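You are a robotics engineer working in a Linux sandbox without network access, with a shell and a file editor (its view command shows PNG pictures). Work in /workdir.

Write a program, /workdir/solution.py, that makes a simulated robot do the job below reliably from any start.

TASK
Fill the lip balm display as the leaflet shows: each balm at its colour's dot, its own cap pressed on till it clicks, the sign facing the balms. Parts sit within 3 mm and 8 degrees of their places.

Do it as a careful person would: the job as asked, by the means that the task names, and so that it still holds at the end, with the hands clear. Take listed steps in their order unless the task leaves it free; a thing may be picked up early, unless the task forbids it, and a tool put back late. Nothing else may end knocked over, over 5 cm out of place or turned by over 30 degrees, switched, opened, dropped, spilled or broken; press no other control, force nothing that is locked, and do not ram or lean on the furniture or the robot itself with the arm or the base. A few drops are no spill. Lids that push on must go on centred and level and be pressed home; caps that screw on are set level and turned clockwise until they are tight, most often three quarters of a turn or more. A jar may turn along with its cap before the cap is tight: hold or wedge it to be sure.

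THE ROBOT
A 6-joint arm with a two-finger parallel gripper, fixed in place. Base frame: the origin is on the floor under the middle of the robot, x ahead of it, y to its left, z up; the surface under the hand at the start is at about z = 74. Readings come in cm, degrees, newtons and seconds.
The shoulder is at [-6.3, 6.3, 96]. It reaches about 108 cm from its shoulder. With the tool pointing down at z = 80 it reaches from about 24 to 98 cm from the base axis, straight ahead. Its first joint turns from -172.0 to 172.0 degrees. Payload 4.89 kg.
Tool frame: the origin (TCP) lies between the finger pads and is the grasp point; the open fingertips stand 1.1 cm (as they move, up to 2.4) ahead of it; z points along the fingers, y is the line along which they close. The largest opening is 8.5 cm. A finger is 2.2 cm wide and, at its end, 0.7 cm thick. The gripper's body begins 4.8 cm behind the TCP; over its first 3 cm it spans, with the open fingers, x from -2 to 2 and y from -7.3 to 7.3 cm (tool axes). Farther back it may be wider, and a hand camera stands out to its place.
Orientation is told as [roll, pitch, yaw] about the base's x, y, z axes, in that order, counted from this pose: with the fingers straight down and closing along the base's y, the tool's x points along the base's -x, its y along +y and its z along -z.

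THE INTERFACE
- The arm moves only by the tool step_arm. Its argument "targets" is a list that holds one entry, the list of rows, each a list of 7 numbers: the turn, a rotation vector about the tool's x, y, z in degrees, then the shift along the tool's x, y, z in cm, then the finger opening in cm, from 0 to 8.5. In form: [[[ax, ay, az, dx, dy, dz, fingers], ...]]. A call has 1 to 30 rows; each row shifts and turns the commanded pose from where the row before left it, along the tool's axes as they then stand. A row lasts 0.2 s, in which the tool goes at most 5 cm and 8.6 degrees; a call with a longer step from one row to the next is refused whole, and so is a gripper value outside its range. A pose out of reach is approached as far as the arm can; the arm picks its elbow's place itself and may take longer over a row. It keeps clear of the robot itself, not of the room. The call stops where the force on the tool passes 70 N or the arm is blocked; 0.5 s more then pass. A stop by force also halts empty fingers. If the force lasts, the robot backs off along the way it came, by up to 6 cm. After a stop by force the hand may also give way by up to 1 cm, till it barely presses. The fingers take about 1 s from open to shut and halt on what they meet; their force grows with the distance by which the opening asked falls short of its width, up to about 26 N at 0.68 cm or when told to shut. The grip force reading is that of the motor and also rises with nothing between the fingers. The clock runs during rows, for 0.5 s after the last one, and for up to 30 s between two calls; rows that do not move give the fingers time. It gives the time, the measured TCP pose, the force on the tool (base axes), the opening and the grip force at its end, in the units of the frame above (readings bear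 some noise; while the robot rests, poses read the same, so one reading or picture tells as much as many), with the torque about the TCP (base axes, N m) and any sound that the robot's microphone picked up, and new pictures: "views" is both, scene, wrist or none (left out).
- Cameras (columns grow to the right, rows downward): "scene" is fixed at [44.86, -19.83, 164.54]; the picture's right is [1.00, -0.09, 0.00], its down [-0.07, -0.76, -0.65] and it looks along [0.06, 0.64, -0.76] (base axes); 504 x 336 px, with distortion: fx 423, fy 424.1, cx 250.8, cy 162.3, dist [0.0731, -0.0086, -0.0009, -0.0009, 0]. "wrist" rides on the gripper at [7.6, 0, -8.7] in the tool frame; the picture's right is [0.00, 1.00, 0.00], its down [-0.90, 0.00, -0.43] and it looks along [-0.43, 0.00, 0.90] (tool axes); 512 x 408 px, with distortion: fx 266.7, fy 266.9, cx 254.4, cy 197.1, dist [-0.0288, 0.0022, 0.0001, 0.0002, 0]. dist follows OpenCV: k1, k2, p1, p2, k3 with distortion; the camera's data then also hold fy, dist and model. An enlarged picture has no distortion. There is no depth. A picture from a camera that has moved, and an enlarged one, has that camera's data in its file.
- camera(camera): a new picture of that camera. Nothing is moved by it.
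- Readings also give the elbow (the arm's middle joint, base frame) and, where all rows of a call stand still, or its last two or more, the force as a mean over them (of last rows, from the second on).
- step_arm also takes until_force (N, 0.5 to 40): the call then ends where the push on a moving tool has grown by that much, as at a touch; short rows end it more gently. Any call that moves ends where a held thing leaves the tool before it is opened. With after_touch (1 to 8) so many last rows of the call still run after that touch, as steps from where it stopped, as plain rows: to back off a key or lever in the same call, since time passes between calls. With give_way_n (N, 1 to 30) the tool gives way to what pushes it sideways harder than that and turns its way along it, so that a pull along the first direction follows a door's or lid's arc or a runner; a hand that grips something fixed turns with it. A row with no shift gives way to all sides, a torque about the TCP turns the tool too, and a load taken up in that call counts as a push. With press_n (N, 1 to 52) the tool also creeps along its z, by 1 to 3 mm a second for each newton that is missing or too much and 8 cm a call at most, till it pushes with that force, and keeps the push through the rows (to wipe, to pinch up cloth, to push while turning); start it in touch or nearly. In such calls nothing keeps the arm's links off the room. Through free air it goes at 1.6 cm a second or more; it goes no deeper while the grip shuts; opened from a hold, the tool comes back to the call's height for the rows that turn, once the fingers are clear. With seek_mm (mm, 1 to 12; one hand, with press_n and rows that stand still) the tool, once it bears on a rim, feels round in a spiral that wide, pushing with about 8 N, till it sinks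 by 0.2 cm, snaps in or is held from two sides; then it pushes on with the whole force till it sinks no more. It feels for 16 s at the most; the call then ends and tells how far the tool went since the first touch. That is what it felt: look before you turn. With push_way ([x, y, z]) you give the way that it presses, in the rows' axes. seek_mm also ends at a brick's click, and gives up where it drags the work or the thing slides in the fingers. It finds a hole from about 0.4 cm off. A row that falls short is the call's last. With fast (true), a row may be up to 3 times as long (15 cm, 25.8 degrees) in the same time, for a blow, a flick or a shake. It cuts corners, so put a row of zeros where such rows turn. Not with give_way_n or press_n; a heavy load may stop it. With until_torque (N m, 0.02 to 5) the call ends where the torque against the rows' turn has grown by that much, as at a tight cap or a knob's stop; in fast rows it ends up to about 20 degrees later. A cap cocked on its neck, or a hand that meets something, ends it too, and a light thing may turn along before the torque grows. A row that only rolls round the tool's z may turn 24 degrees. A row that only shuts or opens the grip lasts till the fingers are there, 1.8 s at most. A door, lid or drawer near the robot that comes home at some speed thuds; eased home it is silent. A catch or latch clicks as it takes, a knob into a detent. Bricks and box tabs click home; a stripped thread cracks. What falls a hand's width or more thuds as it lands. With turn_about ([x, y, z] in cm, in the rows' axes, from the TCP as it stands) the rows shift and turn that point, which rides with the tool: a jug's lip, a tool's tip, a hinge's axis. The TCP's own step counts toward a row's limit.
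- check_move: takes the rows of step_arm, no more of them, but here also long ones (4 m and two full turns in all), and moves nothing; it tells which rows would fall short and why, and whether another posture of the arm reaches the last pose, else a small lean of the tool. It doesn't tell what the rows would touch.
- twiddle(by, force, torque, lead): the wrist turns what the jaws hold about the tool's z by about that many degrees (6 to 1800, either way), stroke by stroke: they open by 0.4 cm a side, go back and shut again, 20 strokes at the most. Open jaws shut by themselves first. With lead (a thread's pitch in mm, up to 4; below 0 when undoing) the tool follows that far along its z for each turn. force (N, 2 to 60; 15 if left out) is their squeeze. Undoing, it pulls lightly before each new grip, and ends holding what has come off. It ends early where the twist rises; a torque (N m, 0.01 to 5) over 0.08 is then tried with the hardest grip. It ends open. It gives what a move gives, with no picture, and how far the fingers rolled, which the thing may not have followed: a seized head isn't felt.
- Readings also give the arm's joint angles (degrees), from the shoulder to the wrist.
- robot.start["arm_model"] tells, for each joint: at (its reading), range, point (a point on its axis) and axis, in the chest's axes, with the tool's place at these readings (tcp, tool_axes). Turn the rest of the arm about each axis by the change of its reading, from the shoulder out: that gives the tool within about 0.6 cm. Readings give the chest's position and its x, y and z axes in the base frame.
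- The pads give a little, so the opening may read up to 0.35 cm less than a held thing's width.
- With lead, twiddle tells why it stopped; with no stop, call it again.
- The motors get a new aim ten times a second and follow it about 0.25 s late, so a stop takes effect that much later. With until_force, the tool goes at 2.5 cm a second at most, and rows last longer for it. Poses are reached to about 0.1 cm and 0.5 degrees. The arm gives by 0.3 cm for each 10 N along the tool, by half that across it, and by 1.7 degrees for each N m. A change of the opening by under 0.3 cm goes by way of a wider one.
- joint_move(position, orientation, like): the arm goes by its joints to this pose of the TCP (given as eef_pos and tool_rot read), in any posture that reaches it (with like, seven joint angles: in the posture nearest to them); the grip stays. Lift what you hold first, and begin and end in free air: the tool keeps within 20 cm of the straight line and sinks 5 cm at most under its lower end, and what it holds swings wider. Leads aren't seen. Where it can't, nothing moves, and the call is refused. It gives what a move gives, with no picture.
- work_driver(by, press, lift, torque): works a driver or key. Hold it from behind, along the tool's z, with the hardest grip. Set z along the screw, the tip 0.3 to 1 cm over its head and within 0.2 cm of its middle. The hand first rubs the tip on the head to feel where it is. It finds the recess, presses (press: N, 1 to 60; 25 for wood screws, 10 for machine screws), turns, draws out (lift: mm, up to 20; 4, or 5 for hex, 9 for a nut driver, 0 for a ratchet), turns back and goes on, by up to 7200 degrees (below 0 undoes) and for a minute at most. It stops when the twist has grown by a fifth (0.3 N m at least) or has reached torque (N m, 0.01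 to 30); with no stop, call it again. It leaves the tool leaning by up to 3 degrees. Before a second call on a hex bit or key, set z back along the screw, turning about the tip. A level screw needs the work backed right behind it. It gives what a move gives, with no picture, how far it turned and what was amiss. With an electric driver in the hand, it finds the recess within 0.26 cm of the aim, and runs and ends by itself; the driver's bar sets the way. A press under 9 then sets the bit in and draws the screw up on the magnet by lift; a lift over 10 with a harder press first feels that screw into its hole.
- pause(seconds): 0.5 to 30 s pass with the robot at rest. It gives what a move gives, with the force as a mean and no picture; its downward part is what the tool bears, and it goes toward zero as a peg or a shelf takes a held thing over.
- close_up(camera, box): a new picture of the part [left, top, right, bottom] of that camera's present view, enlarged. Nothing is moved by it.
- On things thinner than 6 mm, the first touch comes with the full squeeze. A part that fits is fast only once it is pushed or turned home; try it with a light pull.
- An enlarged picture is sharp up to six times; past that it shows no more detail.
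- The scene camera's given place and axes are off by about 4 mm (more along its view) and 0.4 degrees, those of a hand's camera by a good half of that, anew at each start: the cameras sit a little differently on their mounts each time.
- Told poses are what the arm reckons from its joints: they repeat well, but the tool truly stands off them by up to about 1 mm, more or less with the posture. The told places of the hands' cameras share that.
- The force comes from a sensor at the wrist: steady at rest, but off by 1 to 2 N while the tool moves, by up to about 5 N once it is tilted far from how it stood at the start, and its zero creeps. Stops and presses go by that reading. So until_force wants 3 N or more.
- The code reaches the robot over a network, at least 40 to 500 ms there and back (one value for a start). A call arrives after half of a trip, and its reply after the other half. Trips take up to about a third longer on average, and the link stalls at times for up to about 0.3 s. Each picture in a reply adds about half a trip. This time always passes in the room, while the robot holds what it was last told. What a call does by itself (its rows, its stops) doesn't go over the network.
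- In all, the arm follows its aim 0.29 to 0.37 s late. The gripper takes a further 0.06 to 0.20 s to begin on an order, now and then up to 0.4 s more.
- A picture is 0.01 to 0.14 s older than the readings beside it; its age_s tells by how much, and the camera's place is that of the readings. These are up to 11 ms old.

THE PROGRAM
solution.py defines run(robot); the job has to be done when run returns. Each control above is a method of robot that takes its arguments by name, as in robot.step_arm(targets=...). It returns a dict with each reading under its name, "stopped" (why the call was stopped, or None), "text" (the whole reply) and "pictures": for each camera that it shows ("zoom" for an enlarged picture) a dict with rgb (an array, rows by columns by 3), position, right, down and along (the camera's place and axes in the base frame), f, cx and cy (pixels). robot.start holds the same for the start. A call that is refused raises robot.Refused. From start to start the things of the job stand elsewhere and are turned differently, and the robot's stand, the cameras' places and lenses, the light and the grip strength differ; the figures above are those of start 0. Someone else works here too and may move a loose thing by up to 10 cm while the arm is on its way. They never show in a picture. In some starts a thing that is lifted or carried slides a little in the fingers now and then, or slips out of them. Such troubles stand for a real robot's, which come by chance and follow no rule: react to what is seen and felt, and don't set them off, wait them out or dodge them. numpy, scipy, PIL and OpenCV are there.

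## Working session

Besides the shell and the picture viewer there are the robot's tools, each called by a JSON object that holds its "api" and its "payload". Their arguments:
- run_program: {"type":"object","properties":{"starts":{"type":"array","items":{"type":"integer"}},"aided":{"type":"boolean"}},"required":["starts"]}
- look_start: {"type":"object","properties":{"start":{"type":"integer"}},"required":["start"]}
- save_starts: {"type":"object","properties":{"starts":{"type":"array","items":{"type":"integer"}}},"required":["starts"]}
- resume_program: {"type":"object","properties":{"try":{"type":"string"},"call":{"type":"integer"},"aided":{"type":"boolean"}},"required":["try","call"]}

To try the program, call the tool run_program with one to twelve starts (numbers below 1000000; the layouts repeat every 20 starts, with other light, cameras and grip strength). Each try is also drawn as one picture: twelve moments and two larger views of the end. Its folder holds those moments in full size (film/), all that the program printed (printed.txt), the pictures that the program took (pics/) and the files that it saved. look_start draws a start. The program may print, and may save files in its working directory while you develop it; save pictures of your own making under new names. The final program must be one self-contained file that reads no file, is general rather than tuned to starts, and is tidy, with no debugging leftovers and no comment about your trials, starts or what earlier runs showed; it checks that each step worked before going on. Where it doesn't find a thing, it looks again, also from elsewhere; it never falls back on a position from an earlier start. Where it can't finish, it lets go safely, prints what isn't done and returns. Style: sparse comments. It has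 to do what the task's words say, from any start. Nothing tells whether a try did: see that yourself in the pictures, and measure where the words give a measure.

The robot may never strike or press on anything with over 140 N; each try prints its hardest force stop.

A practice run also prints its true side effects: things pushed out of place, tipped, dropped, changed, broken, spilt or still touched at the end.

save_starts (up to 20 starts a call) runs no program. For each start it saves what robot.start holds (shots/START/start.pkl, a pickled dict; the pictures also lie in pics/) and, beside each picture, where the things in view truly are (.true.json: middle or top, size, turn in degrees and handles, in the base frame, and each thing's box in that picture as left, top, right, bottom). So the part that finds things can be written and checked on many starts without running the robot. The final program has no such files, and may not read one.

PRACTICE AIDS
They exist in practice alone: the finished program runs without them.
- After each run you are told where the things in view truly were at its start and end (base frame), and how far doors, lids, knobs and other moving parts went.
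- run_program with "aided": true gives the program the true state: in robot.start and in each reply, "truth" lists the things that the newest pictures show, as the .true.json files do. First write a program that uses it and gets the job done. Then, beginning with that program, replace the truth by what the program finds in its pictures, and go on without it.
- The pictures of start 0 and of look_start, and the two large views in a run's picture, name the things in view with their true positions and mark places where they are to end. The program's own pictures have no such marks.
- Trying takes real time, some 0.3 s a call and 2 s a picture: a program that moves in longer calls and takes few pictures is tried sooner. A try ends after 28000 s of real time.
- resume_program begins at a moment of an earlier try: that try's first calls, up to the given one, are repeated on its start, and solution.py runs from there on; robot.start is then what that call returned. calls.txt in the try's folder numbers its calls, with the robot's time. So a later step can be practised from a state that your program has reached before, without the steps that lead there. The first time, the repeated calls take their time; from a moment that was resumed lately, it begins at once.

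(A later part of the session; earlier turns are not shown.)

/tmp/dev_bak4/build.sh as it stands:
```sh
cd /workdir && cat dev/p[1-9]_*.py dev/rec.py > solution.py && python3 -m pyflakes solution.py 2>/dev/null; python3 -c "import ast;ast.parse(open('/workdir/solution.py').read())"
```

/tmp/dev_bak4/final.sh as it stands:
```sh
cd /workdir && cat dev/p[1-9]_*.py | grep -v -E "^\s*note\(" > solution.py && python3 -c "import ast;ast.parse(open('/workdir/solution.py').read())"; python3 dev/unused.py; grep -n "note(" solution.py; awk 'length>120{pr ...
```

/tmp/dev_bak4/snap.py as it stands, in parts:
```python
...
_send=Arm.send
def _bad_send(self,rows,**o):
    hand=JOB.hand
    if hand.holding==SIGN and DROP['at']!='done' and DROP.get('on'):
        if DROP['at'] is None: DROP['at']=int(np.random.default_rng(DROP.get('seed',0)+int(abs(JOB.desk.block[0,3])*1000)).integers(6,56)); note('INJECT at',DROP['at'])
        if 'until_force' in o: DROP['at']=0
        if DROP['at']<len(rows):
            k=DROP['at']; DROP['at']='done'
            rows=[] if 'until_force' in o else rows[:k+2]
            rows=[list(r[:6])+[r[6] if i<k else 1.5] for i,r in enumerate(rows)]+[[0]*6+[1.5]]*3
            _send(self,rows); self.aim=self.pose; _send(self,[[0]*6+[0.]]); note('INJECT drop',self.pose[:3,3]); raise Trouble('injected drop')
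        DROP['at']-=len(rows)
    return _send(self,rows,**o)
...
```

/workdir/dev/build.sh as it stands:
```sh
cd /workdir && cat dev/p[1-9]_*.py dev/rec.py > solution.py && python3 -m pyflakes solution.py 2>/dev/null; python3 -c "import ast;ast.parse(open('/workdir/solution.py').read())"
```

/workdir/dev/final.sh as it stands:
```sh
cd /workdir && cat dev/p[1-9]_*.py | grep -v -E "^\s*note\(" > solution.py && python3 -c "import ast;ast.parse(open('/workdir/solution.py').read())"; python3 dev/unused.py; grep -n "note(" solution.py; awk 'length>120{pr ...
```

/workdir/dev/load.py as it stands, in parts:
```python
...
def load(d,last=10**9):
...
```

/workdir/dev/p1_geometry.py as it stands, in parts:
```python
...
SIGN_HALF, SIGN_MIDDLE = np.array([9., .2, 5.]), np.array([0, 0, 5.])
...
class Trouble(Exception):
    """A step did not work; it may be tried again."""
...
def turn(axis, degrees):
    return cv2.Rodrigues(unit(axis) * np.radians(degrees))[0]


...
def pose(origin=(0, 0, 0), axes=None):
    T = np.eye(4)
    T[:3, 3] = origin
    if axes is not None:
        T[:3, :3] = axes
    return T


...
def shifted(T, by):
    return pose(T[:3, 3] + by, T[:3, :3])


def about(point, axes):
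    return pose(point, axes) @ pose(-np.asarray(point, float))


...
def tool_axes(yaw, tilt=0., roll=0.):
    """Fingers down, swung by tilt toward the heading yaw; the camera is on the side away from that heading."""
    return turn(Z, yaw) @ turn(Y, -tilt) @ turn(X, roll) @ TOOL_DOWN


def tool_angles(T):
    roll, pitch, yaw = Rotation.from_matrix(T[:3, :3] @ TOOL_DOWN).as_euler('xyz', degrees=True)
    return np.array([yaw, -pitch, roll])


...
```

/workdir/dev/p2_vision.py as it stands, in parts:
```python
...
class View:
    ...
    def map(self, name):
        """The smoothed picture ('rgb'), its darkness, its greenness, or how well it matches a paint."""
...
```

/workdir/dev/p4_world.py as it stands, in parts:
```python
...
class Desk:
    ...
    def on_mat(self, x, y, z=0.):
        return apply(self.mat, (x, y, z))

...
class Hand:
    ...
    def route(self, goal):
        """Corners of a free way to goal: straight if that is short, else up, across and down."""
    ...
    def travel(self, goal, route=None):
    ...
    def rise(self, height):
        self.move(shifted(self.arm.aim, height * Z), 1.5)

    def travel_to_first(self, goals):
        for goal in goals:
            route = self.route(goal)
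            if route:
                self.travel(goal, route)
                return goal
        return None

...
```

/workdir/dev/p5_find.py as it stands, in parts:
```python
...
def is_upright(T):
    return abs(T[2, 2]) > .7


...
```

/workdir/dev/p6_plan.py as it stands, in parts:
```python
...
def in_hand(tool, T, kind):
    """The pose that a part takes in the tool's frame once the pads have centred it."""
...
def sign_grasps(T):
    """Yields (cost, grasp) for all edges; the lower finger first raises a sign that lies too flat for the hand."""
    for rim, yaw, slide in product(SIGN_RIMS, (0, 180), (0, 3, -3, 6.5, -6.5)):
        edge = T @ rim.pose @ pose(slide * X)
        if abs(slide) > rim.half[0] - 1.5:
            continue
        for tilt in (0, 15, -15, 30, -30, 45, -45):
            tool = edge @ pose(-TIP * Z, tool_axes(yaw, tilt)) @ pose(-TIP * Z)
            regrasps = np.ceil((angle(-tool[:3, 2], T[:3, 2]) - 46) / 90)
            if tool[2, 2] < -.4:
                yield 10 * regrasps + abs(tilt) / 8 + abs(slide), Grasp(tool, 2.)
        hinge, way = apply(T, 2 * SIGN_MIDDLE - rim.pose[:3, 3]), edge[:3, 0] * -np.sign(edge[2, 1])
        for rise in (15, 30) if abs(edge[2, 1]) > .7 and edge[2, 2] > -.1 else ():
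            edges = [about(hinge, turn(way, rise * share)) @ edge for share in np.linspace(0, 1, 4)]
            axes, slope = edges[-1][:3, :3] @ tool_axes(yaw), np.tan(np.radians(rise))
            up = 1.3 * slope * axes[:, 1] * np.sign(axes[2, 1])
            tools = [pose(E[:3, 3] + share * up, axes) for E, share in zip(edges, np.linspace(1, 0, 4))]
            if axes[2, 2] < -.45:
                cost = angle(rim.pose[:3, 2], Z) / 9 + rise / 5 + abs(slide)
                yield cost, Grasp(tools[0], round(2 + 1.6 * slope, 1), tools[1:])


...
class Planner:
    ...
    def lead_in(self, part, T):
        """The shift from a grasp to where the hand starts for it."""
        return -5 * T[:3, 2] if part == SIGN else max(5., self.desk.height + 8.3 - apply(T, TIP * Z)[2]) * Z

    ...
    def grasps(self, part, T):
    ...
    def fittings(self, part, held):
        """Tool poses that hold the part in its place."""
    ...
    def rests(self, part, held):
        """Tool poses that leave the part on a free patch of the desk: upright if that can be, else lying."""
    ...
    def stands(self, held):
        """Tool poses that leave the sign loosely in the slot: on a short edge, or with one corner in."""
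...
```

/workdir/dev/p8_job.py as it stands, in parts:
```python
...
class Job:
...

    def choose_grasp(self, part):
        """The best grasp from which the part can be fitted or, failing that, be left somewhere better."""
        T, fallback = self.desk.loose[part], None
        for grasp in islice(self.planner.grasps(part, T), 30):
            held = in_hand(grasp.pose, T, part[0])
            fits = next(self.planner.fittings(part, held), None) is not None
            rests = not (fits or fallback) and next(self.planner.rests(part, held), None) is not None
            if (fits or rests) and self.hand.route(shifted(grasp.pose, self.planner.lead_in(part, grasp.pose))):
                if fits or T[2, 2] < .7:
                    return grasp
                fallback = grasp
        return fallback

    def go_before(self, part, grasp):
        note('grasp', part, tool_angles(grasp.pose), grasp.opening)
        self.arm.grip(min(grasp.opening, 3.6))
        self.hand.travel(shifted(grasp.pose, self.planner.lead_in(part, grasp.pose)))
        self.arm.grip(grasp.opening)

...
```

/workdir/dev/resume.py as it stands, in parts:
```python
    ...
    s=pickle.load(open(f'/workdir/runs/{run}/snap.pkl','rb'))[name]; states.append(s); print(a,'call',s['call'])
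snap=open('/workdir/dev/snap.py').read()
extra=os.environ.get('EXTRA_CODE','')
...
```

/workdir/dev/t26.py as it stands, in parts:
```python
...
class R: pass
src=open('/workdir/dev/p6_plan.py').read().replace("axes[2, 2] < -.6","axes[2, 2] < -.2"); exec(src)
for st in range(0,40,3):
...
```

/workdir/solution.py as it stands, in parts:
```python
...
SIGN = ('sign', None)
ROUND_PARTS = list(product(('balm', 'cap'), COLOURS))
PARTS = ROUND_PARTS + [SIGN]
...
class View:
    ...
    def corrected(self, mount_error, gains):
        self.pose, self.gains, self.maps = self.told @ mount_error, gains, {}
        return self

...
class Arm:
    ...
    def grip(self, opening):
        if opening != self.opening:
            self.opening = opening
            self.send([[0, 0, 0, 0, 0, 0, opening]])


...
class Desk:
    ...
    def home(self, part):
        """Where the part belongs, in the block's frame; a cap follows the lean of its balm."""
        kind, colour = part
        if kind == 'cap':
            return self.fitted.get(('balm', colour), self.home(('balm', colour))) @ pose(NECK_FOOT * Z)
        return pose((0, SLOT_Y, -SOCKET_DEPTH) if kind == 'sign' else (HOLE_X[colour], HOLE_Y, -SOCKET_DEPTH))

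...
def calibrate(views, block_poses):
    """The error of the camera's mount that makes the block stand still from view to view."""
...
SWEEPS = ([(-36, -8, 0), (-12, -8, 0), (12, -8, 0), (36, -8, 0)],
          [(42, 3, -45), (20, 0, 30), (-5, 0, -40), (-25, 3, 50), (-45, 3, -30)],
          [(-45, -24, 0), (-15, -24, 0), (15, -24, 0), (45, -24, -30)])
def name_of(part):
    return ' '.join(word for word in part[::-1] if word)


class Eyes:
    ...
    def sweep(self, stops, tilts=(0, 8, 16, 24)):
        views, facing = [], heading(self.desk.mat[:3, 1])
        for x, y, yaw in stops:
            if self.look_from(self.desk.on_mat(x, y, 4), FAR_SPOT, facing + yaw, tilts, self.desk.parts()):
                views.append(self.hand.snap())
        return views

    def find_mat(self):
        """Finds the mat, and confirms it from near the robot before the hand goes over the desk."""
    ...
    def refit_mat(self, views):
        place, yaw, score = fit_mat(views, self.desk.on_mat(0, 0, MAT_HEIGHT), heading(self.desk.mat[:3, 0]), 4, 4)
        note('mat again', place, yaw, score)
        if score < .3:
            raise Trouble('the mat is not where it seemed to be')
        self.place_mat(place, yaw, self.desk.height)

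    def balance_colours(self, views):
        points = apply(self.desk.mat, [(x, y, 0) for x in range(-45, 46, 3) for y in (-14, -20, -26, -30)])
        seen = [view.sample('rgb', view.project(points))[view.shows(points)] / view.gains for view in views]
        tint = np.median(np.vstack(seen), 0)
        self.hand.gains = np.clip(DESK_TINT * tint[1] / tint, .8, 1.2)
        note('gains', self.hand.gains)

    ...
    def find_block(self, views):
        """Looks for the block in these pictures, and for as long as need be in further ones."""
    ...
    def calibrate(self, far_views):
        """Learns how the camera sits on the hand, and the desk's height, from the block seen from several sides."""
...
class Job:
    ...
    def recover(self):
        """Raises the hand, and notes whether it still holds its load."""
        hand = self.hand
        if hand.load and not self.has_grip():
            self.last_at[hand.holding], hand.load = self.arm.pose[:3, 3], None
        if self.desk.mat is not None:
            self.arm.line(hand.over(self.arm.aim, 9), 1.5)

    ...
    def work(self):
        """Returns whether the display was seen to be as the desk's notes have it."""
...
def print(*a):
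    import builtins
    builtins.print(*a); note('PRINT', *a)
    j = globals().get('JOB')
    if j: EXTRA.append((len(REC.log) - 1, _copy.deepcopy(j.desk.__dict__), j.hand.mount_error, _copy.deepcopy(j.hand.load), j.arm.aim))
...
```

{"api": "resume_program", "payload": {"try": "016_start75", "call": 343}}

```text
start 75: the program ran to its end; ended at 1049 s after 121 calls; force stops 0; side effects: none; picture: runs/020_start75/film.png
truly, at the start (base frame, cm): marble display block middle [46.3, 51.7, 76.1], turned -29.0 degrees; red lip balm middle [30.0, 82.2, 77.8], turned 163.0 degrees; orange lip balm middle [11.5, 57.4, 77.2], turned -116.0 degrees; yellow lip balm middle [39.2, 68.0, 77.8], turned -45.0 degrees; green lip balm middle [27.7, 46.8, 77.2], turned -87.0 degrees; blue lip balm middle [39.2, 74.7, 77.8], turned 44.0 degrees; purple lip balm middle [25.7, 66.7, 77.8], turned -44.0 degrees; header sign middle [71.4, 37.9, 79.6], turned -45.0 degrees; red balm cap middle [61.0, 36.3, 75.6], turned 9.0 degrees; orange balm cap middle [53.1, 25.6, 75.0], turned -83.0 degrees; yellow balm cap middle [64.3, 34.2, 75.6], turned -117.0 degrees; green balm cap middle [83.8, 23.0, 75.0], turned 167.0 degrees; blue balm cap middle [55.9, 36.0, 75.6], turned 73.0 degrees; purple balm cap middle [66.2, 28.8, 75.6], turned -90.0 degrees; lip balm kit board middle [49.9, 53.8, 75.8], turned -45.0 degrees
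truly, at the end (base frame, cm): marble display block middle [46.3, 51.7, 76.1], turned -29.0 degrees; red lip balm middle [37.1, 55.8, 79.0], turned 164.0 degrees; orange lip balm middle [40.7, 53.8, 79.0], turned -85.0 degrees; yellow lip balm middle [44.1, 51.9, 79.0], turned -88.0 degrees; green lip balm middle [47.6, 50.1, 79.0], turned -130.0 degrees; blue lip balm middle [51.2, 48.0, 79.0], turned 90.0 degrees; purple lip balm middle [54.6, 46.1, 79.0], turned -14.0 degrees; header sign middle [47.7, 54.2, 80.8], turned -29.0 degrees; red balm cap middle [37.1, 55.8, 81.7], turned 11.0 degrees; orange balm cap middle [40.7, 53.8, 81.7], turned -96.0 degrees; yellow balm cap middle [44.1, 51.9, 81.7], turned -131.0 degrees; green balm cap middle [47.6, 50.1, 81.7], turned 168.0 degrees; blue balm cap middle [51.2, 48.0, 81.7], turned 74.0 degrees; purple balm cap middle [54.6, 46.1, 81.7], turned -85.0 degrees; lip balm leaflet middle [59.0, 65.1, 89.0], turned -45.0 degrees; lip balm kit board middle [49.8, 53.8, 75.8], turned -45.0 degrees
setback: no way to the slot
checked True left []
WALL 422 s, calls 122 (388 s), pictures 23 (34 s)
```

{"api": "resume_program", "payload": {"try": "016_start81", "call": 318}}

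```text
start 81: the program ran to its end; ended at 688 s after 43 calls; force stops 0; side effects: none; picture: runs/021_start81/film.png
truly, at the start (base frame, cm): marble display block middle [40.2, 41.3, 76.0], turned 167.0 degrees; red lip balm middle [23.2, 75.2, 77.8], turned 37.0 degrees; orange lip balm middle [16.0, 73.3, 77.2], turned 17.0 degrees; yellow lip balm middle [41.3, 63.9, 77.8], turned 31.0 degrees; green lip balm middle [28.3, 59.8, 77.8], turned 141.0 degrees; blue lip balm middle [30.9, 72.6, 77.8], turned 46.0 degrees; purple lip balm middle [23.7, 62.1, 77.8], turned -104.0 degrees; header sign middle [71.4, 30.9, 79.6], turned -45.0 degrees; red balm cap middle [61.3, 25.8, 75.6], turned -7.0 degrees; orange balm cap middle [59.8, 6.9, 75.0], turned -37.0 degrees; yellow balm cap middle [63.2, 22.5, 75.6], turned -157.0 degrees; green balm cap middle [76.2, 12.6, 75.0], turned -78.0 degrees; blue balm cap middle [48.8, 24.6, 75.0], turned -100.0 degrees; purple balm cap middle [65.8, 19.1, 75.6], turned -61.0 degrees; lip balm leaflet middle [58.8, 58.5, 89.0], turned -45.0 degrees; lip balm kit board middle [49.8, 46.8, 75.8], turned -45.0 degrees
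truly, at the end (base frame, cm): marble display block middle [40.2, 41.3, 76.0], turned 167.0 degrees; red lip balm middle [49.9, 39.7, 79.2], turned 39.0 degrees; orange lip balm middle [46.1, 40.6, 79.1], turned -26.0 degrees; yellow lip balm middle [42.2, 41.5, 79.0], turned -13.0 degrees; green lip balm middle [38.3, 42.4, 78.9], turned 157.0 degrees; blue lip balm middle [34.4, 43.3, 78.8], turned 3.0 degrees; purple lip balm middle [30.6, 44.3, 78.7], turned -57.0 degrees; header sign middle [39.3, 38.1, 80.6], turned 167.0 degrees; red balm cap middle [49.8, 39.6, 81.9], turned -6.0 degrees; orange balm cap middle [46.0, 40.5, 81.8], turned -35.0 degrees; yellow balm cap middle [42.1, 41.4, 81.7], turned -157.0 degrees; green balm cap middle [38.2, 42.3, 81.6], turned -76.0 degrees; blue balm cap middle [34.2, 43.2, 81.5], turned -98.0 degrees; purple balm cap middle [30.4, 44.2, 81.4], turned -59.0 degrees; lip balm kit board middle [49.8, 46.8, 75.8], turned -45.0 degrees; lip balm leaflet middle [58.8, 58.5, 89.0], turned -45.0 degrees
checked True left []
WALL 112 s, calls 44 (107 s), pictures 10 (12 s)
```

```bash
cd /workdir; for r in 018_start80 019_start69 020_start75 021_start81; do echo == $r; grep -v -E " (fitted|block|SNAP|TRACE|feel False)" runs/$r/notes.txt | cut -c1-150; done
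```

```text
== 018_start80
8 t1007 sign search 26.38 -7.14 3 0.96 355 [69.47 28.61 74.89] [0.01 -0.01 1.00]
13 t1027 drag [26.67 -7.63 2.99] [26.67 -7.63 2.99] [28.00 -32.00 2.99] [-134.81 -0.00 0.00] [-135.02 -0.00 0.00]
14 t1032 feel True [-0.01 -0.03 -1.47] [-1.00 -1.00 1.20]
15 t1033 dragged [-1.20 -1.20 3.90] [0.03 0.02 -0.06]
16 t1035 dragged [0.60 -0.70 5.90] [0.01 0.03 -0.07]
17 t1042 dragged [1.30 1.30 7.20] [-0.05 0.02 -0.70]
27 t1064 sign search 27.95 -32.02 3 0.90 355 [55.66 12.52 74.22] [-0.00 -0.00 1.00]
32 t1084 drag [28.13 -28.78 2.29] [28.13 -28.78 2.29] [28.00 -32.00 2.29] [-128.57 -0.00 0.00] [-135.02 -0.00 0.00]
33 t1089 feel True [0.07 -0.03 -1.57] [-0.40 -0.20 1.40]
34 t1091 dragged [-0.40 -1.00 5.50] [-0.02 -0.02 0.03]
35 t1092 dragged [-0.50 -0.60 5.60] [-0.02 -0.02 0.03]
36 t1095 dragged [0.60 0.60 5.80] [0.10 -0.00 0.01]
46 t1118 sign search 28.07 -31.93 3 0.87 355 [53.33 10.40 74.26] [0.01 0.00 1.00]
47 t1124 grasp (sign None) [-44.12 -0.15 59.74] 2.90
57 t1150 gripped 0.44 [-0.47 -1.10 0.46]
58 t1150 load 0.83 36 [-0.01 -0.05 -0.03] 0.01
60 t1153 load 1.00 36 [0.10 0.04 0.83] 0.01
63 t1168 stand [57.30 -2.75 -1.91]
67 t1181 feel True [-0.06 -0.02 -0.62] [0.40 -0.50 0.70]
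67 t1181 seated -0.09 [0.40 -0.50 0.70] ()
75 t1197 sign 1 0.96 310 0.00 [49.44 41.42 81.64]
75 t1197 sign 1 0.96 449 0.96 [49.46 41.41 81.66]
75 t1197 grasp (sign None) [57.02 -4.18 -2.95] 2.00
81 t1213 gripped 0.40 [0.43 -0.38 0.55]
82 t1213 load 0.97 34 [-0.10 0.05 0.00] 0.06
85 t1218 load 1.00 34 [0.00 -0.03 -0.09] 0.09
86 t1218 line up 0.15 [-0.07 0.16 -0.04]
90 t1232 feel True [0.13 -0.03 -0.70] [0.40 0.10 1.10]
90 t1232 seated 0.00 [0.40 0.10 1.10] ()
97 t1246 sign 1 0.94 438 0.92 [50.90 43.14 80.73]
98 t1250 PRINT checked True left ()
98 t1250 PRINT WALL 302 s, calls 99 (286 s), pictures 18 (27 s)
== 019_start69
8 t662 sign search -6.93 -11.92 3 0.85 312 [45.44 34.06 81.62] [-0.51 0.62 0.59]
9 t666 grasp (sign None) [37.66 2.65 36.15] 2.00
15 t679 gripped 0.41 [-1.77 1.54 2.27]
16 t679 load 1.00 34 [-0.01 -0.01 0.00] 0.01
18 t681 load 1.00 34 [0.00 0.00 0.03] 0.01
19 t684 stand [37.34 -3.73 -0.63]
23 t695 feel True [-0.08 -0.03 -0.88] [0.10 -0.20 0.10]
23 t695 seated 0.18 [0.10 -0.20 0.10] ()
31 t708 sign 1 0.99 461 0.91 [42.49 34.91 81.66]
31 t708 grasp (sign None) [37.12 -4.48 0.41] 2.00
37 t721 gripped 0.41 [-0.66 -0.07 -0.41]
38 t721 load 1.00 34 [-0.00 -0.03 0.00] 0.03
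41 t725 load 1.00 34 [0.00 0.00 0.02] 0.01
42 t725 line up 0.44 [-0.03 0.06 0.09]
46 t736 feel True [0.09 0.04 -0.82] [-0.20 0.60 1.00]
46 t736 seated 0.12 [-0.20 0.60 1.00] ()
53 t747 sign 1 0.98 440 0.94 [44.08 36.12 80.74]
54 t749 PRINT checked True left ()
54 t749 PRINT WALL 129 s, calls 55 (123 s), pictures 12 (13 s)
== 020_start75
8 t754 sign search 4.10 -0.07 3 0.83 312 [58.56 51.55 77.10] [0.29 0.36 0.89]
9 t758 grasp (sign None) [-26.12 -6.71 63.34] 2.00
16 t776 gripped 0.41 [1.54 -0.96 0.27]
17 t776 load 0.91 22 [0.00 0.03 0.01] 0.03
19 t778 load 1.00 30 [-0.00 0.01 0.00] 0.03
21 t785 stand [-28.97 -21.04 -0.06]
25 t798 feel True [-0.14 -0.03 -0.74] [0.80 -0.50 1.90]
25 t798 seated 0.04 [0.80 -0.50 1.90] ()
33 t813 sign 2 0.98 433 0.00 [46.05 55.12 81.78]
33 t813 sign 2 0.96 293 0.00 [46.06 55.13 81.74]
40 t836 sign 1 0.92 464 0.00 [46.08 55.10 81.83]
40 t836 sign 10 0.89 312 0.44 [46.07 55.11 81.85]
40 t836 grasp (sign None) [-28.55 53.59 -0.22] 2.00
47 t854 gripped 0.41 [0.13 -0.55 -2.68]
48 t854 load 1.00 22 [-0.01 -0.03 -0.00] 0.07
50 t857 load 1.00 22 [0.05 0.01 0.70] 0.04
55 t879 stand [151.21 -30.64 0.09]
59 t892 feel True [-0.09 0.01 -0.64] [-0.40 -1.00 -0.10]
59 t892 seated -0.06 [-0.40 -1.00 -0.10] ()
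70 t914 sign 1 0.98 263 1.00 [45.58 55.33 84.81]
70 t914 grasp (sign None) [-28.44 -44.98 0.11] 2.00
78 t948 gripped 0.41 [2.01 -0.78 0.70]
79 t948 load 0.96 51 [0.01 0.03 0.05] 0.08
81 t950 load 0.96 54 [0.37 0.03 -0.04] 0.11
81 t950 PRINT setback: no way to the slot
83 t958 load 1.00 22 [-0.05 -0.00 0.00] 0.02
86 t971 stand [-28.92 38.97 -0.02]
90 t983 feel True [0.08 0.07 -0.98] [0.80 -0.50 -0.10]
90 t983 seated 0.28 [0.80 -0.50 -0.10] ()
98 t998 sign 1 0.98 447 1.00 [45.69 55.30 81.83]
98 t998 grasp (sign None) [-28.44 -6.69 0.17] 2.00
104 t1014 gripped 0.41 [0.64 -0.37 1.14]
105 t1014 load 1.00 34 [-0.03 0.01 0.00] 0.02
108 t1018 load 1.00 34 [-0.00 -0.01 0.04] 0.03
109 t1018 line up 0.48 [-0.01 -0.09 0.01]
113 t1032 feel True [-0.00 0.01 -0.73] [0.30 -0.40 0.90]
113 t1032 seated 0.03 [0.30 -0.40 0.90] ()
120 t1045 sign 1 1.00 440 1.00 [47.78 54.19 80.81]
121 t1049 PRINT checked True left ()
121 t1049 PRINT WALL 422 s, calls 122 (388 s), pictures 23 (34 s)
== 021_start81
10 t612 sign search 26.51 4.03 3 0.83 334 [70.66 31.59 81.23] [0.69 0.72 0.03]
15 t624 sign 1 1.00 543 0.97 [70.76 31.69 81.30]
15 t624 grasp (sign None) [-43.85 11.26 0.02] 2.00
21 t638 gripped 0.38 [0.34 -0.08 0.48]
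22 t638 load 0.74 34 [0.00 0.01 0.00] 0.01
28 t656 load 0.76 34 [-0.00 -0.00 0.02] 0.01
29 t656 line up 0.37 [0.13 -0.06 0.06]
32 t662 feel True [0.11 -0.02 -1.23] [-0.80 -0.10 0.00]
33 t665 sought 0.15 stopped in row 3: it sank and bears again, or is held from two sides; the commanded pose is now the measured one [-0.22 0.16 -0.00
34 t667 feel True [0.04 0.05 -0.84] [-0.60 0.40 0.40]
34 t667 seated 0.15 [-0.60 0.40 0.40] ()
42 t686 sign 1 0.99 431 0.98 [39.35 38.09 80.57]
43 t688 PRINT checked True left ()
43 t688 PRINT WALL 112 s, calls 44 (107 s), pictures 10 (12 s)
```

```bash
cd /workdir; python3 - <<'EOF'
p='/workdir/dev/snap.py'; s=open(p).read()
s=s.replace("""            rows=[list(r[:6])+[r[6] if i<k else 1.5] for i,r in enumerate(rows)]+[[0]*6+[1.5]]*3
            _send(self,rows); self.aim""","""            rows=([list(r[:6])+[r[6] if i<k else 1.5] for i,r in enumerate(rows)]+[[0]*6+[1.5]]*3)[:30]
            _send(self,rows); self.aim""")
open(p,'w').write(s)
EOF
for r in 016_start77 016_start80 016_start75 016_start69 016_start81 016_start82; do grep INJECT runs/$r/notes.txt | tr '\n' ' '; echo; done; python3 dev/resume.py 016_start82:sign1
```

```text
385 t774 INJECT at 21 389 t785 INJECT drop [62.34 27.76 96.41] 
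430 t980 INJECT at 11 433 t989 INJECT drop [70.67 30.23 94.84] 
339 t729 INJECT at 14 342 t737 INJECT drop [52.38 50.83 90.07] 
361 t636 INJECT at 54 366 t646 INJECT drop [43.47 36.11 96.33] 
314 t589 INJECT at 9 317 t595 INJECT drop [71.39 30.90 92.97] 
445 t858 INJECT at 36 450 t868 INJECT drop [55.91 42.21 91.32] 
016_start82:sign1 call 451
```

{"api": "resume_program", "payload": {"try": "016_start82", "call": 451}}

```text
start 82: the program ran to its end; ended at 937 s after 34 calls; force stops 0; side effects: none; picture: runs/022_start82/film.png
truly, at the start (base frame, cm): marble display block middle [53.5, 43.9, 76.1], turned -114.0 degrees; red lip balm middle [47.3, 74.3, 77.8], turned 118.0 degrees; orange lip balm middle [29.9, 70.6, 77.8], turned 29.0 degrees; yellow lip balm middle [55.5, 62.7, 77.8], turned -121.0 degrees; green lip balm middle [47.7, 53.5, 77.8], turned 136.0 degrees; blue lip balm middle [49.5, 70.9, 77.8], turned 26.0 degrees; purple lip balm middle [39.5, 62.2, 77.8], turned 26.0 degrees; header sign middle [82.0, 34.4, 79.6], turned -45.0 degrees; red balm cap middle [66.1, 29.8, 75.0], turned 99.0 degrees; orange balm cap middle [76.8, 19.4, 75.0], turned 127.0 degrees; yellow balm cap middle [62.0, 18.5, 75.0], turned -54.0 degrees; green balm cap middle [90.9, 21.4, 74.9], turned 44.0 degrees; blue balm cap middle [68.6, 33.1, 75.6], turned 118.0 degrees; purple balm cap middle [82.1, 27.9, 75.6], turned -147.0 degrees; lip balm kit board middle [60.5, 50.3, 75.8], turned -45.0 degrees
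truly, at the end (base frame, cm): marble display block middle [53.6, 43.8, 76.1], turned -112.0 degrees; red lip balm middle [56.4, 53.2, 79.4], turned 125.0 degrees; orange lip balm middle [54.9, 49.5, 79.2], turned 18.0 degrees; yellow lip balm middle [53.4, 45.9, 79.1], turned -115.0 degrees; green lip balm middle [52.0, 42.2, 78.9], turned 128.0 degrees; blue lip balm middle [50.6, 38.5, 78.7], turned 13.0 degrees; purple lip balm middle [49.0, 34.8, 78.6], turned 19.0 degrees; header sign middle [56.1, 42.5, 80.8], turned -112.0 degrees; red balm cap middle [56.3, 53.2, 82.1], turned 91.0 degrees; orange balm cap middle [54.8, 49.5, 81.9], turned 117.0 degrees; yellow balm cap middle [53.4, 45.8, 81.8], turned -47.0 degrees; green balm cap middle [51.9, 42.1, 81.6], turned 52.0 degrees; blue balm cap middle [50.5, 38.4, 81.4], turned 52.0 degrees; purple balm cap middle [48.9, 34.7, 81.3], turned -139.0 degrees; lip balm kit board middle [60.6, 50.4, 75.8], turned -45.0 degrees; lip balm leaflet middle [70.5, 60.3, 89.0], turned -45.0 degrees
checked True left []
WALL 65 s, calls 35 (60 s), pictures 10 (13 s)
```

```bash
cd /workdir; r=$(ls runs | tail -1); grep -v -E " (fitted|block|SNAP|TRACE|feel False)" runs/$r/notes.txt | cut -c1-150; tail -32 runs/015_start63/calls.txt | tr '\n' ';'; cat runs/015_start63/printed.txt; ls runs/015_start63/pics | tail -24 | tr '\n' ' '
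```

```text
8 t885 sign search 2.48 -9.02 3 0.92 223 [56.20 42.54 80.86] [-0.93 0.38 -0.02]
13 t894 sign 10 0.89 425 0.02 [56.17 42.57 80.91]
13 t894 sign 1 0.91 286 0.02 [56.13 42.55 81.33]
18 t907 sign 1 0.97 434 0.82 [56.15 42.56 80.90]
18 t907 grasp (sign None) [67.93 2.34 -1.31] 2.00
24 t920 gripped 0.40 [0.53 0.04 0.40]
25 t920 load 0.82 34 [-0.01 0.05 0.00] 0.06
26 t921 feel True [0.03 0.03 -0.77] [-0.40 0.00 1.30]
33 t934 sign 1 0.94 440 0.84 [56.19 42.52 80.90]
34 t937 PRINT checked True left ()
34 t937 PRINT WALL 65 s, calls 35 (60 s), pictures 10 (13 s)
390 852.6 s step_arm;391 853.0 s close_up;392 856.8 s step_arm;393 857.2 s close_up;394 861.7 s step_arm;395 862.2 s close_up;396 865.9 s step_arm;397 866.4 s close_up;398 869.4 s step_arm;399 875.0 s step_arm;400 875.5 s close_up;401 879.2 s step_arm;402 879.7 s close_up;403 884.3 s step_arm;404 884.8 s close_up;405 888.5 s step_arm;406 889.0 s close_up;407 891.7 s step_arm;408 897.3 s step_arm;409 897.8 s close_up;410 901.4 s step_arm;411 901.8 s close_up;412 906.1 s step_arm;413 906.6 s close_up;414 910.3 s step_arm;415 910.9 s close_up;416 913.6 s step_arm;417 917.1 s step_arm;418 917.6 s close_up;419 921.5 s step_arm;420 921.9 s close_up;421 924.8 s step_arm;setback: stopped in row 9: the held thing left the tool
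setback: the sign is not to be seen
setback: the sign is not to be seen
setback: the sign is not to be seen
not done: sign
443_zoom.json 443_zoom.png 445_zoom.json 445_zoom.png 448_zoom.json 448_zoom.png 450_zoom.json 450_zoom.png 453_zoom.json 453_zoom.png 455_zoom.json 455_zoom.png 458_zoom.json 458_zoom.png 460_zoom.json 460_zoom.png 462_zoom.json 462_zoom.png 464_zoom.json 464_zoom.png 467_zoom.json 467_zoom.png 469_zoom.json 469_zoom.png 
```

```bash
cd /workdir; cat > dev/resume2.py <<'EOF'
# dev build that resumes without a snapshot: surveys anew and takes all round parts as fitted
import os,pickle,base64
os.system('sh /workdir/dev/build.sh')
open('/workdir/solution.py','a').write(open('/workdir/dev/snap.py').read()+'''
def _resumed(robot):
    start=dict(robot.start); start['pictures']={c:robot.camera(camera=c)['pictures'][c] for c in ('scene','wrist')}
    start.update(_pickle.loads(__import__('base64').b64decode(%r)))
    robot.start=start
    job=Job(robot); job.arm.opening=round(job.arm.width,1); job.arm.grip(8.5)
    job.desk.fitted={}
    e=job.eyes; e.find_mat(); views=e.sweep(SWEEPS[0]); e.refit_mat(views); e.balance_colours(views); e.find_block(views)
    for p in ROUND_PARTS: job.desk.fitted[p]=job.desk.home(p)
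    e.calibrate(views); e.refit_mat([v.corrected(job.hand.mount_error,job.hand.gains) for v in views])
    del job.desk.loose[SIGN]
    e.survey=lambda:None
    checked=job.work(); job.recover()
    print('checked',checked,'left',[name_of(p) for p in PARTS if p not in job.desk.fitted])
_run=_resumed
'''%base64.b64encode(pickle.dumps({k:v for k,v in pickle.load(open('/workdir/shots/63/start.pkl','rb')).items() if k in('arm_model','chest position')})).decode())
EOF
```

```text
(no output)
```

{"api": "save_starts", "payload": {"starts": [63]}}

```text
shots/63: start.pkl, pics/000_scene.true.json, pics/000_wrist.true.json
```

```bash
cd /workdir; python3 dev/resume2.py; python3 -c "import ast;ast.parse(open('solution.py').read())"
```

```text
(no output)
```

{"api": "resume_program", "payload": {"try": "015_start63", "call": 421}}

```text
start 63: the program ran to its end; ended at 1678 s after 337 calls; force stops 0; side effects: none; picture: runs/024_start63/film.png
truly, at the start (base frame, cm): marble display block middle [60.7, 45.0, 76.1], turned 34.0 degrees; red lip balm middle [40.0, 81.4, 77.8], turned -45.0 degrees; orange lip balm middle [32.1, 83.5, 77.8], turned 18.0 degrees; yellow lip balm middle [55.6, 68.7, 77.8], turned -152.0 degrees; green lip balm middle [40.7, 59.8, 74.8], turned -45.0 degrees; blue lip balm middle [49.8, 78.5, 77.8], turned 57.0 degrees; purple lip balm middle [36.9, 66.3, 77.2], turned -43.0 degrees; header sign middle [82.0, 41.4, 79.6], turned -45.0 degrees; red balm cap middle [77.7, 42.2, 75.6], turned -127.0 degrees; orange balm cap middle [77.5, 25.9, 74.9], turned -47.0 degrees; yellow balm cap middle [76.9, 38.3, 75.6], turned -44.0 degrees; green balm cap middle [83.2, 21.2, 75.0], turned 12.0 degrees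; blue balm cap middle [65.0, 37.1, 74.9], turned -45.0 degrees; purple balm cap middle [64.8, 27.1, 75.0], turned -42.0 degrees
truly, at the end (base frame, cm): marble display block middle [60.7, 44.9, 76.1], turned 34.0 degrees; red lip balm middle [53.0, 38.6, 79.0], turned -43.0 degrees; orange lip balm middle [56.3, 40.9, 79.0], turned 22.0 degrees; yellow lip balm middle [59.5, 43.1, 79.0], turned -147.0 degrees; green lip balm middle [62.8, 45.4, 79.0], turned -59.0 degrees; blue lip balm middle [66.2, 47.6, 79.0], turned 62.0 degrees; purple lip balm middle [69.5, 49.9, 79.0], turned -38.0 degrees; header sign middle [60.8, 48.5, 81.8], turned 34.0 degrees; red balm cap middle [53.0, 38.6, 81.7], turned -123.0 degrees; orange balm cap middle [56.3, 40.9, 81.7], turned -7.0 degrees; yellow balm cap middle [59.5, 43.1, 81.7], turned -36.0 degrees; green balm cap middle [62.8, 45.4, 81.7], turned 17.0 degrees; blue balm cap middle [66.2, 47.6, 81.7], turned -68.0 degrees; purple balm cap middle [69.5, 49.9, 81.7], turned -39.0 degrees; lip balm leaflet middle [70.5, 67.4, 89.0], turned -45.0 degrees; lip balm kit board middle [60.5, 57.3, 75.8], turned -45.0 degrees
checked True left ['sign']
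WALL 906 s, calls 338 (876 s), pictures 66 (92 s)
```

```bash
cd /workdir; r=$(ls runs | tail -1); grep -v -E " (fitted|block|SNAP|TRACE|feel False)" runs/$r/notes.txt | cut -c1-150; sh dev/final.sh
```

```text
5 t934 mat [60.01 56.71] -45.11
13 t953 mat again [60.26 57.04] -44.86 1.53
13 t953 gains [0.98 1.00 1.06]
25 t981 calibrated 9 0.01 [-0.16 -0.07 -0.04]
25 t981 height 74.13
25 t981 mat again [60.51 57.21] -44.77 1.45
33 t998 sign search 26.50 4.00 3 0.82 344 [83.75 42.44 77.46] [0.37 0.39 0.84]
34 t1004 grasp (sign None) [-38.67 -2.64 57.52] 2.00
41 t1021 gripped 0.41 [1.52 1.35 1.06]
42 t1021 load 1.00 34 [-0.01 -0.04 0.02] 0.05
44 t1023 load 1.00 34 [-0.00 0.02 0.07] 0.06
47 t1037 stand [33.87 -6.16 -0.14]
51 t1049 feel True [-0.17 -0.01 -1.04] [-0.10 0.60 -0.50]
51 t1049 seated 0.34 [-0.10 0.60 -0.50] ()
59 t1065 sign 2 0.98 444 0.01 [57.34 46.09 81.92]
59 t1065 sign 2 0.98 302 0.01 [57.34 46.10 81.91]
64 t1080 sign 2 0.99 453 0.00 [57.34 46.09 81.96]
64 t1080 sign 2 0.99 308 0.99 [57.34 46.08 81.93]
64 t1080 grasp (sign None) [34.35 38.43 -0.50] 2.00
71 t1096 gripped 0.41 [0.19 1.88 0.35]
72 t1096 load 0.73 41 [0.01 0.02 0.04] 0.07
74 t1099 load 0.71 41 [0.04 -0.01 -0.00] 0.02
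75 t1103 stand [34.25 50.92 -0.25]
79 t1115 feel True [0.08 0.04 -0.72] [0.50 1.40 1.20]
79 t1115 seated 0.02 [0.50 1.40 1.20] ()
89 t1135 sign 1 0.90 322 0.33 [60.55 48.29 82.34]
89 t1135 grasp (sign None) [34.29 51.37 0.27] 2.00
96 t1151 gripped 0.41 [0.45 1.88 0.44]
97 t1151 load 0.00 0 [0.00 0.00 0.00] 0.00
99 t1154 load 0.89 28 [-0.02 -0.01 0.56] 0.30
100 t1156 stand [33.60 50.80 -0.16]
104 t1169 feel True [-0.04 -0.00 -0.64] [0.60 1.70 1.60]
104 t1169 seated -0.06 [0.60 1.70 1.60] ()
114 t1189 sign 2 0.93 304 0.99 [60.76 48.39 81.98]
114 t1189 grasp (sign None) [34.78 51.59 -0.69] 2.00
121 t1205 gripped 0.41 [0.12 2.31 0.88]
122 t1205 load 0.57 40 [0.04 0.02 0.04] 0.14
124 t1208 load 0.61 41 [0.03 0.00 -0.00] 0.07
125 t1210 stand [34.23 51.09 -0.25]
129 t1223 feel True [-0.10 -0.06 -0.76] [1.30 2.00 1.10]
129 t1223 seated 0.06 [1.30 2.00 1.10] ()
139 t1242 sign 2 0.96 300 0.98 [60.75 48.42 81.97]
139 t1242 grasp (sign None) [34.96 51.56 -0.62] 2.00
146 t1259 gripped 0.41 [0.37 2.31 0.48]
147 t1259 load 0.67 46 [0.03 0.07 0.02] 0.18
149 t1262 load 0.77 48 [-0.03 0.01 0.01] 0.14
150 t1264 stand [33.50 51.04 -0.14]
154 t1277 feel True [-0.06 0.02 -0.74] [0.60 2.10 1.30]
154 t1277 seated 0.04 [0.60 2.10 1.30] ()
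164 t1296 sign 1 0.91 322 0.72 [60.67 48.39 82.36]
164 t1296 grasp (sign None) [33.19 51.37 1.10] 2.00
171 t1312 gripped 0.41 [0.93 1.65 0.99]
172 t1312 load 0.00 4 [0.01 -0.10 -0.03] 0.02
174 t1315 load 0.72 29 [-0.08 0.07 0.57] 0.04
175 t1318 stand [33.57 51.13 -0.16]
179 t1330 feel True [-0.08 -0.08 -0.61] [1.40 2.00 1.70]
179 t1330 seated -0.09 [1.40 2.00 1.70] ()
189 t1350 sign 2 0.97 298 0.97 [60.76 48.40 81.92]
189 t1350 grasp (sign None) [34.08 51.47 -0.37] 2.00
196 t1367 gripped 0.41 [0.50 1.94 1.15]
197 t1367 load 0.63 38 [0.00 -0.00 -0.01] 0.01
199 t1370 load 0.71 34 [0.02 0.00 0.04] 0.16
200 t1372 stand [34.22 51.25 -0.25]
204 t1384 feel True [-0.06 -0.07 -0.72] [1.40 2.00 1.60]
204 t1384 seated 0.02 [1.40 2.00 1.60] ()
214 t1405 sign 2 0.97 304 0.96 [60.68 48.37 81.95]
214 t1405 grasp (sign None) [35.10 51.54 -0.62] 2.00
221 t1422 gripped 0.41 [0.34 2.46 0.77]
222 t1422 load 0.70 40 [0.02 0.03 0.04] 0.08
224 t1424 load 0.60 48 [0.01 0.03 0.09] 0.15
225 t1427 stand [34.25 51.45 -0.25]
229 t1439 feel True [-0.10 -0.03 -0.64] [1.20 1.50 1.20]
229 t1439 seated -0.06 [1.20 1.50 1.20] ()
239 t1459 sign 10 0.88 302 0.98 [60.73 48.40 81.94]
239 t1459 grasp (sign None) [35.09 51.49 -0.48] 2.00
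246 t1476 gripped 0.41 [0.87 1.67 1.26]
247 t1476 load 0.74 39 [0.01 0.01 0.04] 0.06
249 t1479 load 0.62 39 [-0.07 0.02 0.18] 0.10
250 t1482 stand [33.77 51.22 -0.18]
254 t1495 feel True [0.03 0.08 -0.54] [1.00 1.30 1.60]
254 t1495 seated -0.16 [1.00 1.30 1.60] ()
264 t1515 sign 2 0.97 296 0.97 [60.67 48.30 81.90]
264 t1515 grasp (sign None) [34.50 51.44 -0.45] 2.00
271 t1532 gripped 0.41 [1.24 1.15 1.08]
272 t1532 load 0.74 35 [0.01 -0.00 -0.01] 0.01
274 t1535 load 0.72 36 [-0.00 -0.01 0.02] 0.02
275 t1537 stand [34.28 51.30 -0.25]
279 t1550 feel True [-0.02 -0.09 -0.72] [1.00 1.50 1.90]
279 t1550 seated 0.02 [1.00 1.50 1.90] ()
289 t1571 sign 2 0.98 306 0.98 [60.66 48.40 81.99]
289 t1571 grasp (sign None) [35.09 51.59 -0.62] 2.00
296 t1588 gripped 0.41 [0.82 1.46 0.98]
297 t1588 load 0.65 37 [0.01 -0.01 0.07] 0.13
299 t1591 load 0.69 35 [-0.01 -0.02 0.21] 0.07
300 t1593 stand [33.81 51.68 -0.19]
304 t1606 feel True [-0.08 -0.02 -0.55] [1.30 1.40 2.20]
304 t1606 seated -0.15 [1.30 1.40 2.20] ()
314 t1626 sign 2 0.95 300 0.98 [60.69 48.32 81.94]
314 t1626 grasp (sign None) [34.74 51.53 -0.55] 2.00
321 t1642 gripped 0.41 [0.76 1.46 0.69]
322 t1642 load 0.00 0 [0.00 0.00 0.00] 0.00
324 t1645 load 0.71 38 [-0.05 0.01 0.19] 0.03
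325 t1648 stand [33.71 51.36 -0.18]
329 t1660 feel True [-0.04 0.01 -0.56] [0.60 1.10 1.40]
329 t1660 seated -0.14 [0.60 1.10 1.40] ()
337 t1678 PRINT checked True left (sign)
337 t1678 PRINT WALL 906 s, calls 338 (876 s), pictures 66 (92 s)
unused def run
 2004 12193 98409 solution.py
```

```bash
cd /workdir; python3 - <<'EOF'
p='/workdir/dev/p8_job.py'; s=open(p).read()
a=s.index("    def choose_grasp("); b=s.index("    def go_before(")
s=s[:a]+'''    def choose_grasp(self, part):
        """The best grasp from which the part can be fitted or set more upright; failing that, be left elsewhere."""
        T, fallback = self.desk.loose[part], None
        for grasp in islice(self.planner.grasps(part, T), 60 if part == SIGN else 30):
            held = in_hand(grasp.pose, T, part[0])
            fits = next(self.planner.fittings(part, held), None) is not None
            rest = None if fits or (fallback and T[2, 2] > .5) else next(self.planner.rests(part, held), None)
            start = shifted(grasp.pose, self.planner.lead_in(part, grasp.pose))
            if (fits or rest is not None) and self.hand.route(start):
                if fits or (rest @ held)[2, 2] > T[2, 2] + .5:
                    return grasp
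                fallback = fallback or grasp
        return fallback

'''+s[b:]
open(p,'w').write(s)
p='/workdir/dev/p6_plan.py'; s=open(p).read()
s=s.replace("for tilt in (0, 15, -15, 30, -30, 45, -45):\n            tool = edge","for tilt in (0, 15, -15, 30, -30, 45, -45, 60, -60):\n            tool = edge")
open(p,'w').write(s)
EOF
cat > dev/t28.py <<'EOF'
exec(open('/workdir/dev/load.py').read())
from multiprocessing import Pool
def note(*a): pass
class R: pass
def one(st):
  TR={t['name']:t for t in json.load(open(glob.glob(f'shots/{st}/pics/000_scene*.true.json')[0]))['things']}; res=[]; t0=time.time()
  for spin in (0,180):
    r=R(); r.start=pickle.load(open(f'shots/{st}/start.pkl','rb'))
    job=Job(r); desk,hand,pl,arm=job.desk,job.hand,job.planner,job.arm; arm.reading=dict(arm.reading)
    def line(goal,stride=4,**o):
        arm.aim=goal; y,t,ro=tool_angles(goal); arm.reading.update(eef_pos=goal[:3,3],tool_rot=[ro,-t,y])
    def width(w): arm.opening=w; arm.reading['width']=w
    arm.line=line
    desk.mat=pose([*(np.array(TR['header sign']['centre'][:2])-[21.55,-15.9]),74],turn(Z,-45))
    b=TR['marble display block']; desk.block=pose(np.array(b['centre'])+1.5*Z,turn(Z,b['yaw']))
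    for p in ROUND_PARTS: desk.fitted[p]=desk.home(p)
    line(pose(desk.on_mat(0,-15,25),tool_axes(45)))
    slot=desk.block@desk.home(SIGN)
    desk.loose[SIGN]=slot@pose(axes=turn(Z,spin))@pose((-2,0,abs(turn(Y,6)[2])@SIGN_HALF),turn(Y,6))@pose(-SIGN_MIDDLE)@about(SIGN_MIDDLE,turn(Y,180))
    steps=[]
    try:
      while True:
        if len(steps)>5: raise Trouble('loop')
        width(3.2); g=job.choose_grasp(SIGN)
        if g is None: raise Trouble('no grasp')
        width(g.opening); hand.travel(shifted(g.pose,pl.lead_in(SIGN,g.pose))); line(g.pose)
        T=desk.loose.pop(SIGN); hand.load=SIGN,in_hand(g.pose,T,'sign'); width(.4); hand.rise(4.5 if is_upright(T) else 3)
        h=hand.travel_to_first(shifted(P,3*Z) for P in pl.fittings(*hand.load))
        if h is not None: steps.append('ok'); break
        h=hand.travel_to_first(shifted(P,3.8*Z) for P in pl.stands(hand.load[1]))
        if h is None: raise Trouble('no stand')
        desk.loose[SIGN]=shifted(h,-3.8*Z)@hand.load[1]
        steps.append('%.0f>%.0f(%.0f)'%(tool_angles(g.pose)[1],tool_angles(h)[1],desk.loose[SIGN][2,2])); hand.load=None; hand.rise(3.5)
    except Trouble as e: steps.append('!!'+str(e))
    res.append(','.join(steps))
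  return '%d yaw %.0f: %s | %s  %.0fs'%(st,b['yaw'],*res,time.time()-t0)
with Pool(2) as P:
    for l in P.imap(one,range(20) if len(sys.argv)<2 else list(map(int,sys.argv[1:]))): print(l,flush=True)
EOF
OMP_NUM_THREADS=1 timeout 570 python3 dev/t28.py
```

```text
0 yaw 58: 39>-45(0),-30>-30(0),-0>-0(0),45>-51(1),ok | -39>45(0),-0>-0(0),0>-0(0),0>0(0),0>0(0),0>0(0),!!loop  146s
1 yaw 167: -54>30(-0),-45>51(1),ok | 54>-30(0),ok  17s
2 yaw -114: 51>-45(-0),-30>-30(-0),-30>-30(-0),-30>-30(-0),-30>-30(-0),-30>-30(-0),!!loop | 54>-30(0),15>15(0),15>15(0),15>15(0),15>15(0),15>15(0),!!loop  176s
3 yaw 34: 54>-30(-0),-30>-30(-0),-30>-30(-0),15>15(-0),45>45(-0),45>45(-0),!!loop | 51>51(-1),51>51(-1),51>51(-1),51>51(-1),51>51(-1),51>51(-1),!!loop  128s
4 yaw -45: -54>-54(-1),-54>-54(-1),-54>-54(-1),-54>-54(-1),-54>-54(-1),-54>-54(-1),!!loop | !!no free way for the hand  42s
5 yaw -137: 51>51(-1),51>51(-1),51>51(-1),51>51(-1),51>51(-1),51>51(-1),!!loop | 54>-30(-0),45>45(0),45>45(0),45>45(0),45>45(0),45>45(0),!!loop  63s
6 yaw 124: -54>30(0),ok | -54>30(0),ok  6s
7 yaw 49: 39>-45(0),15>15(0),15>15(0),15>15(0),15>15(0),15>15(0),!!loop | 51>-45(0),-0>-0(0),-0>0(0),0>0(0),0>0(0),0>0(0),!!loop  168s
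8 yaw -147: 51>-45(0),15>15(0),15>15(0),15>15(0),15>15(0),15>15(0),!!loop | 39>-45(0),15>15(0),15>15(0),15>15(0),15>15(0),15>15(0),!!loop  146s
9 yaw 37: 39>-45(0),-0>-0(0),45>45(0),45>45(0),45>45(0),45>45(0),!!loop | -39>45(0),-0>0(0),-0>0(0),0>0(0),0>0(0),0>0(0),!!loop  99s
10 yaw -45: -54>-54(-1),-54>-54(-1),-54>-54(-1),-54>-54(-1),-54>-54(-1),-54>-54(-1),!!loop | !!no free way for the hand  73s
```

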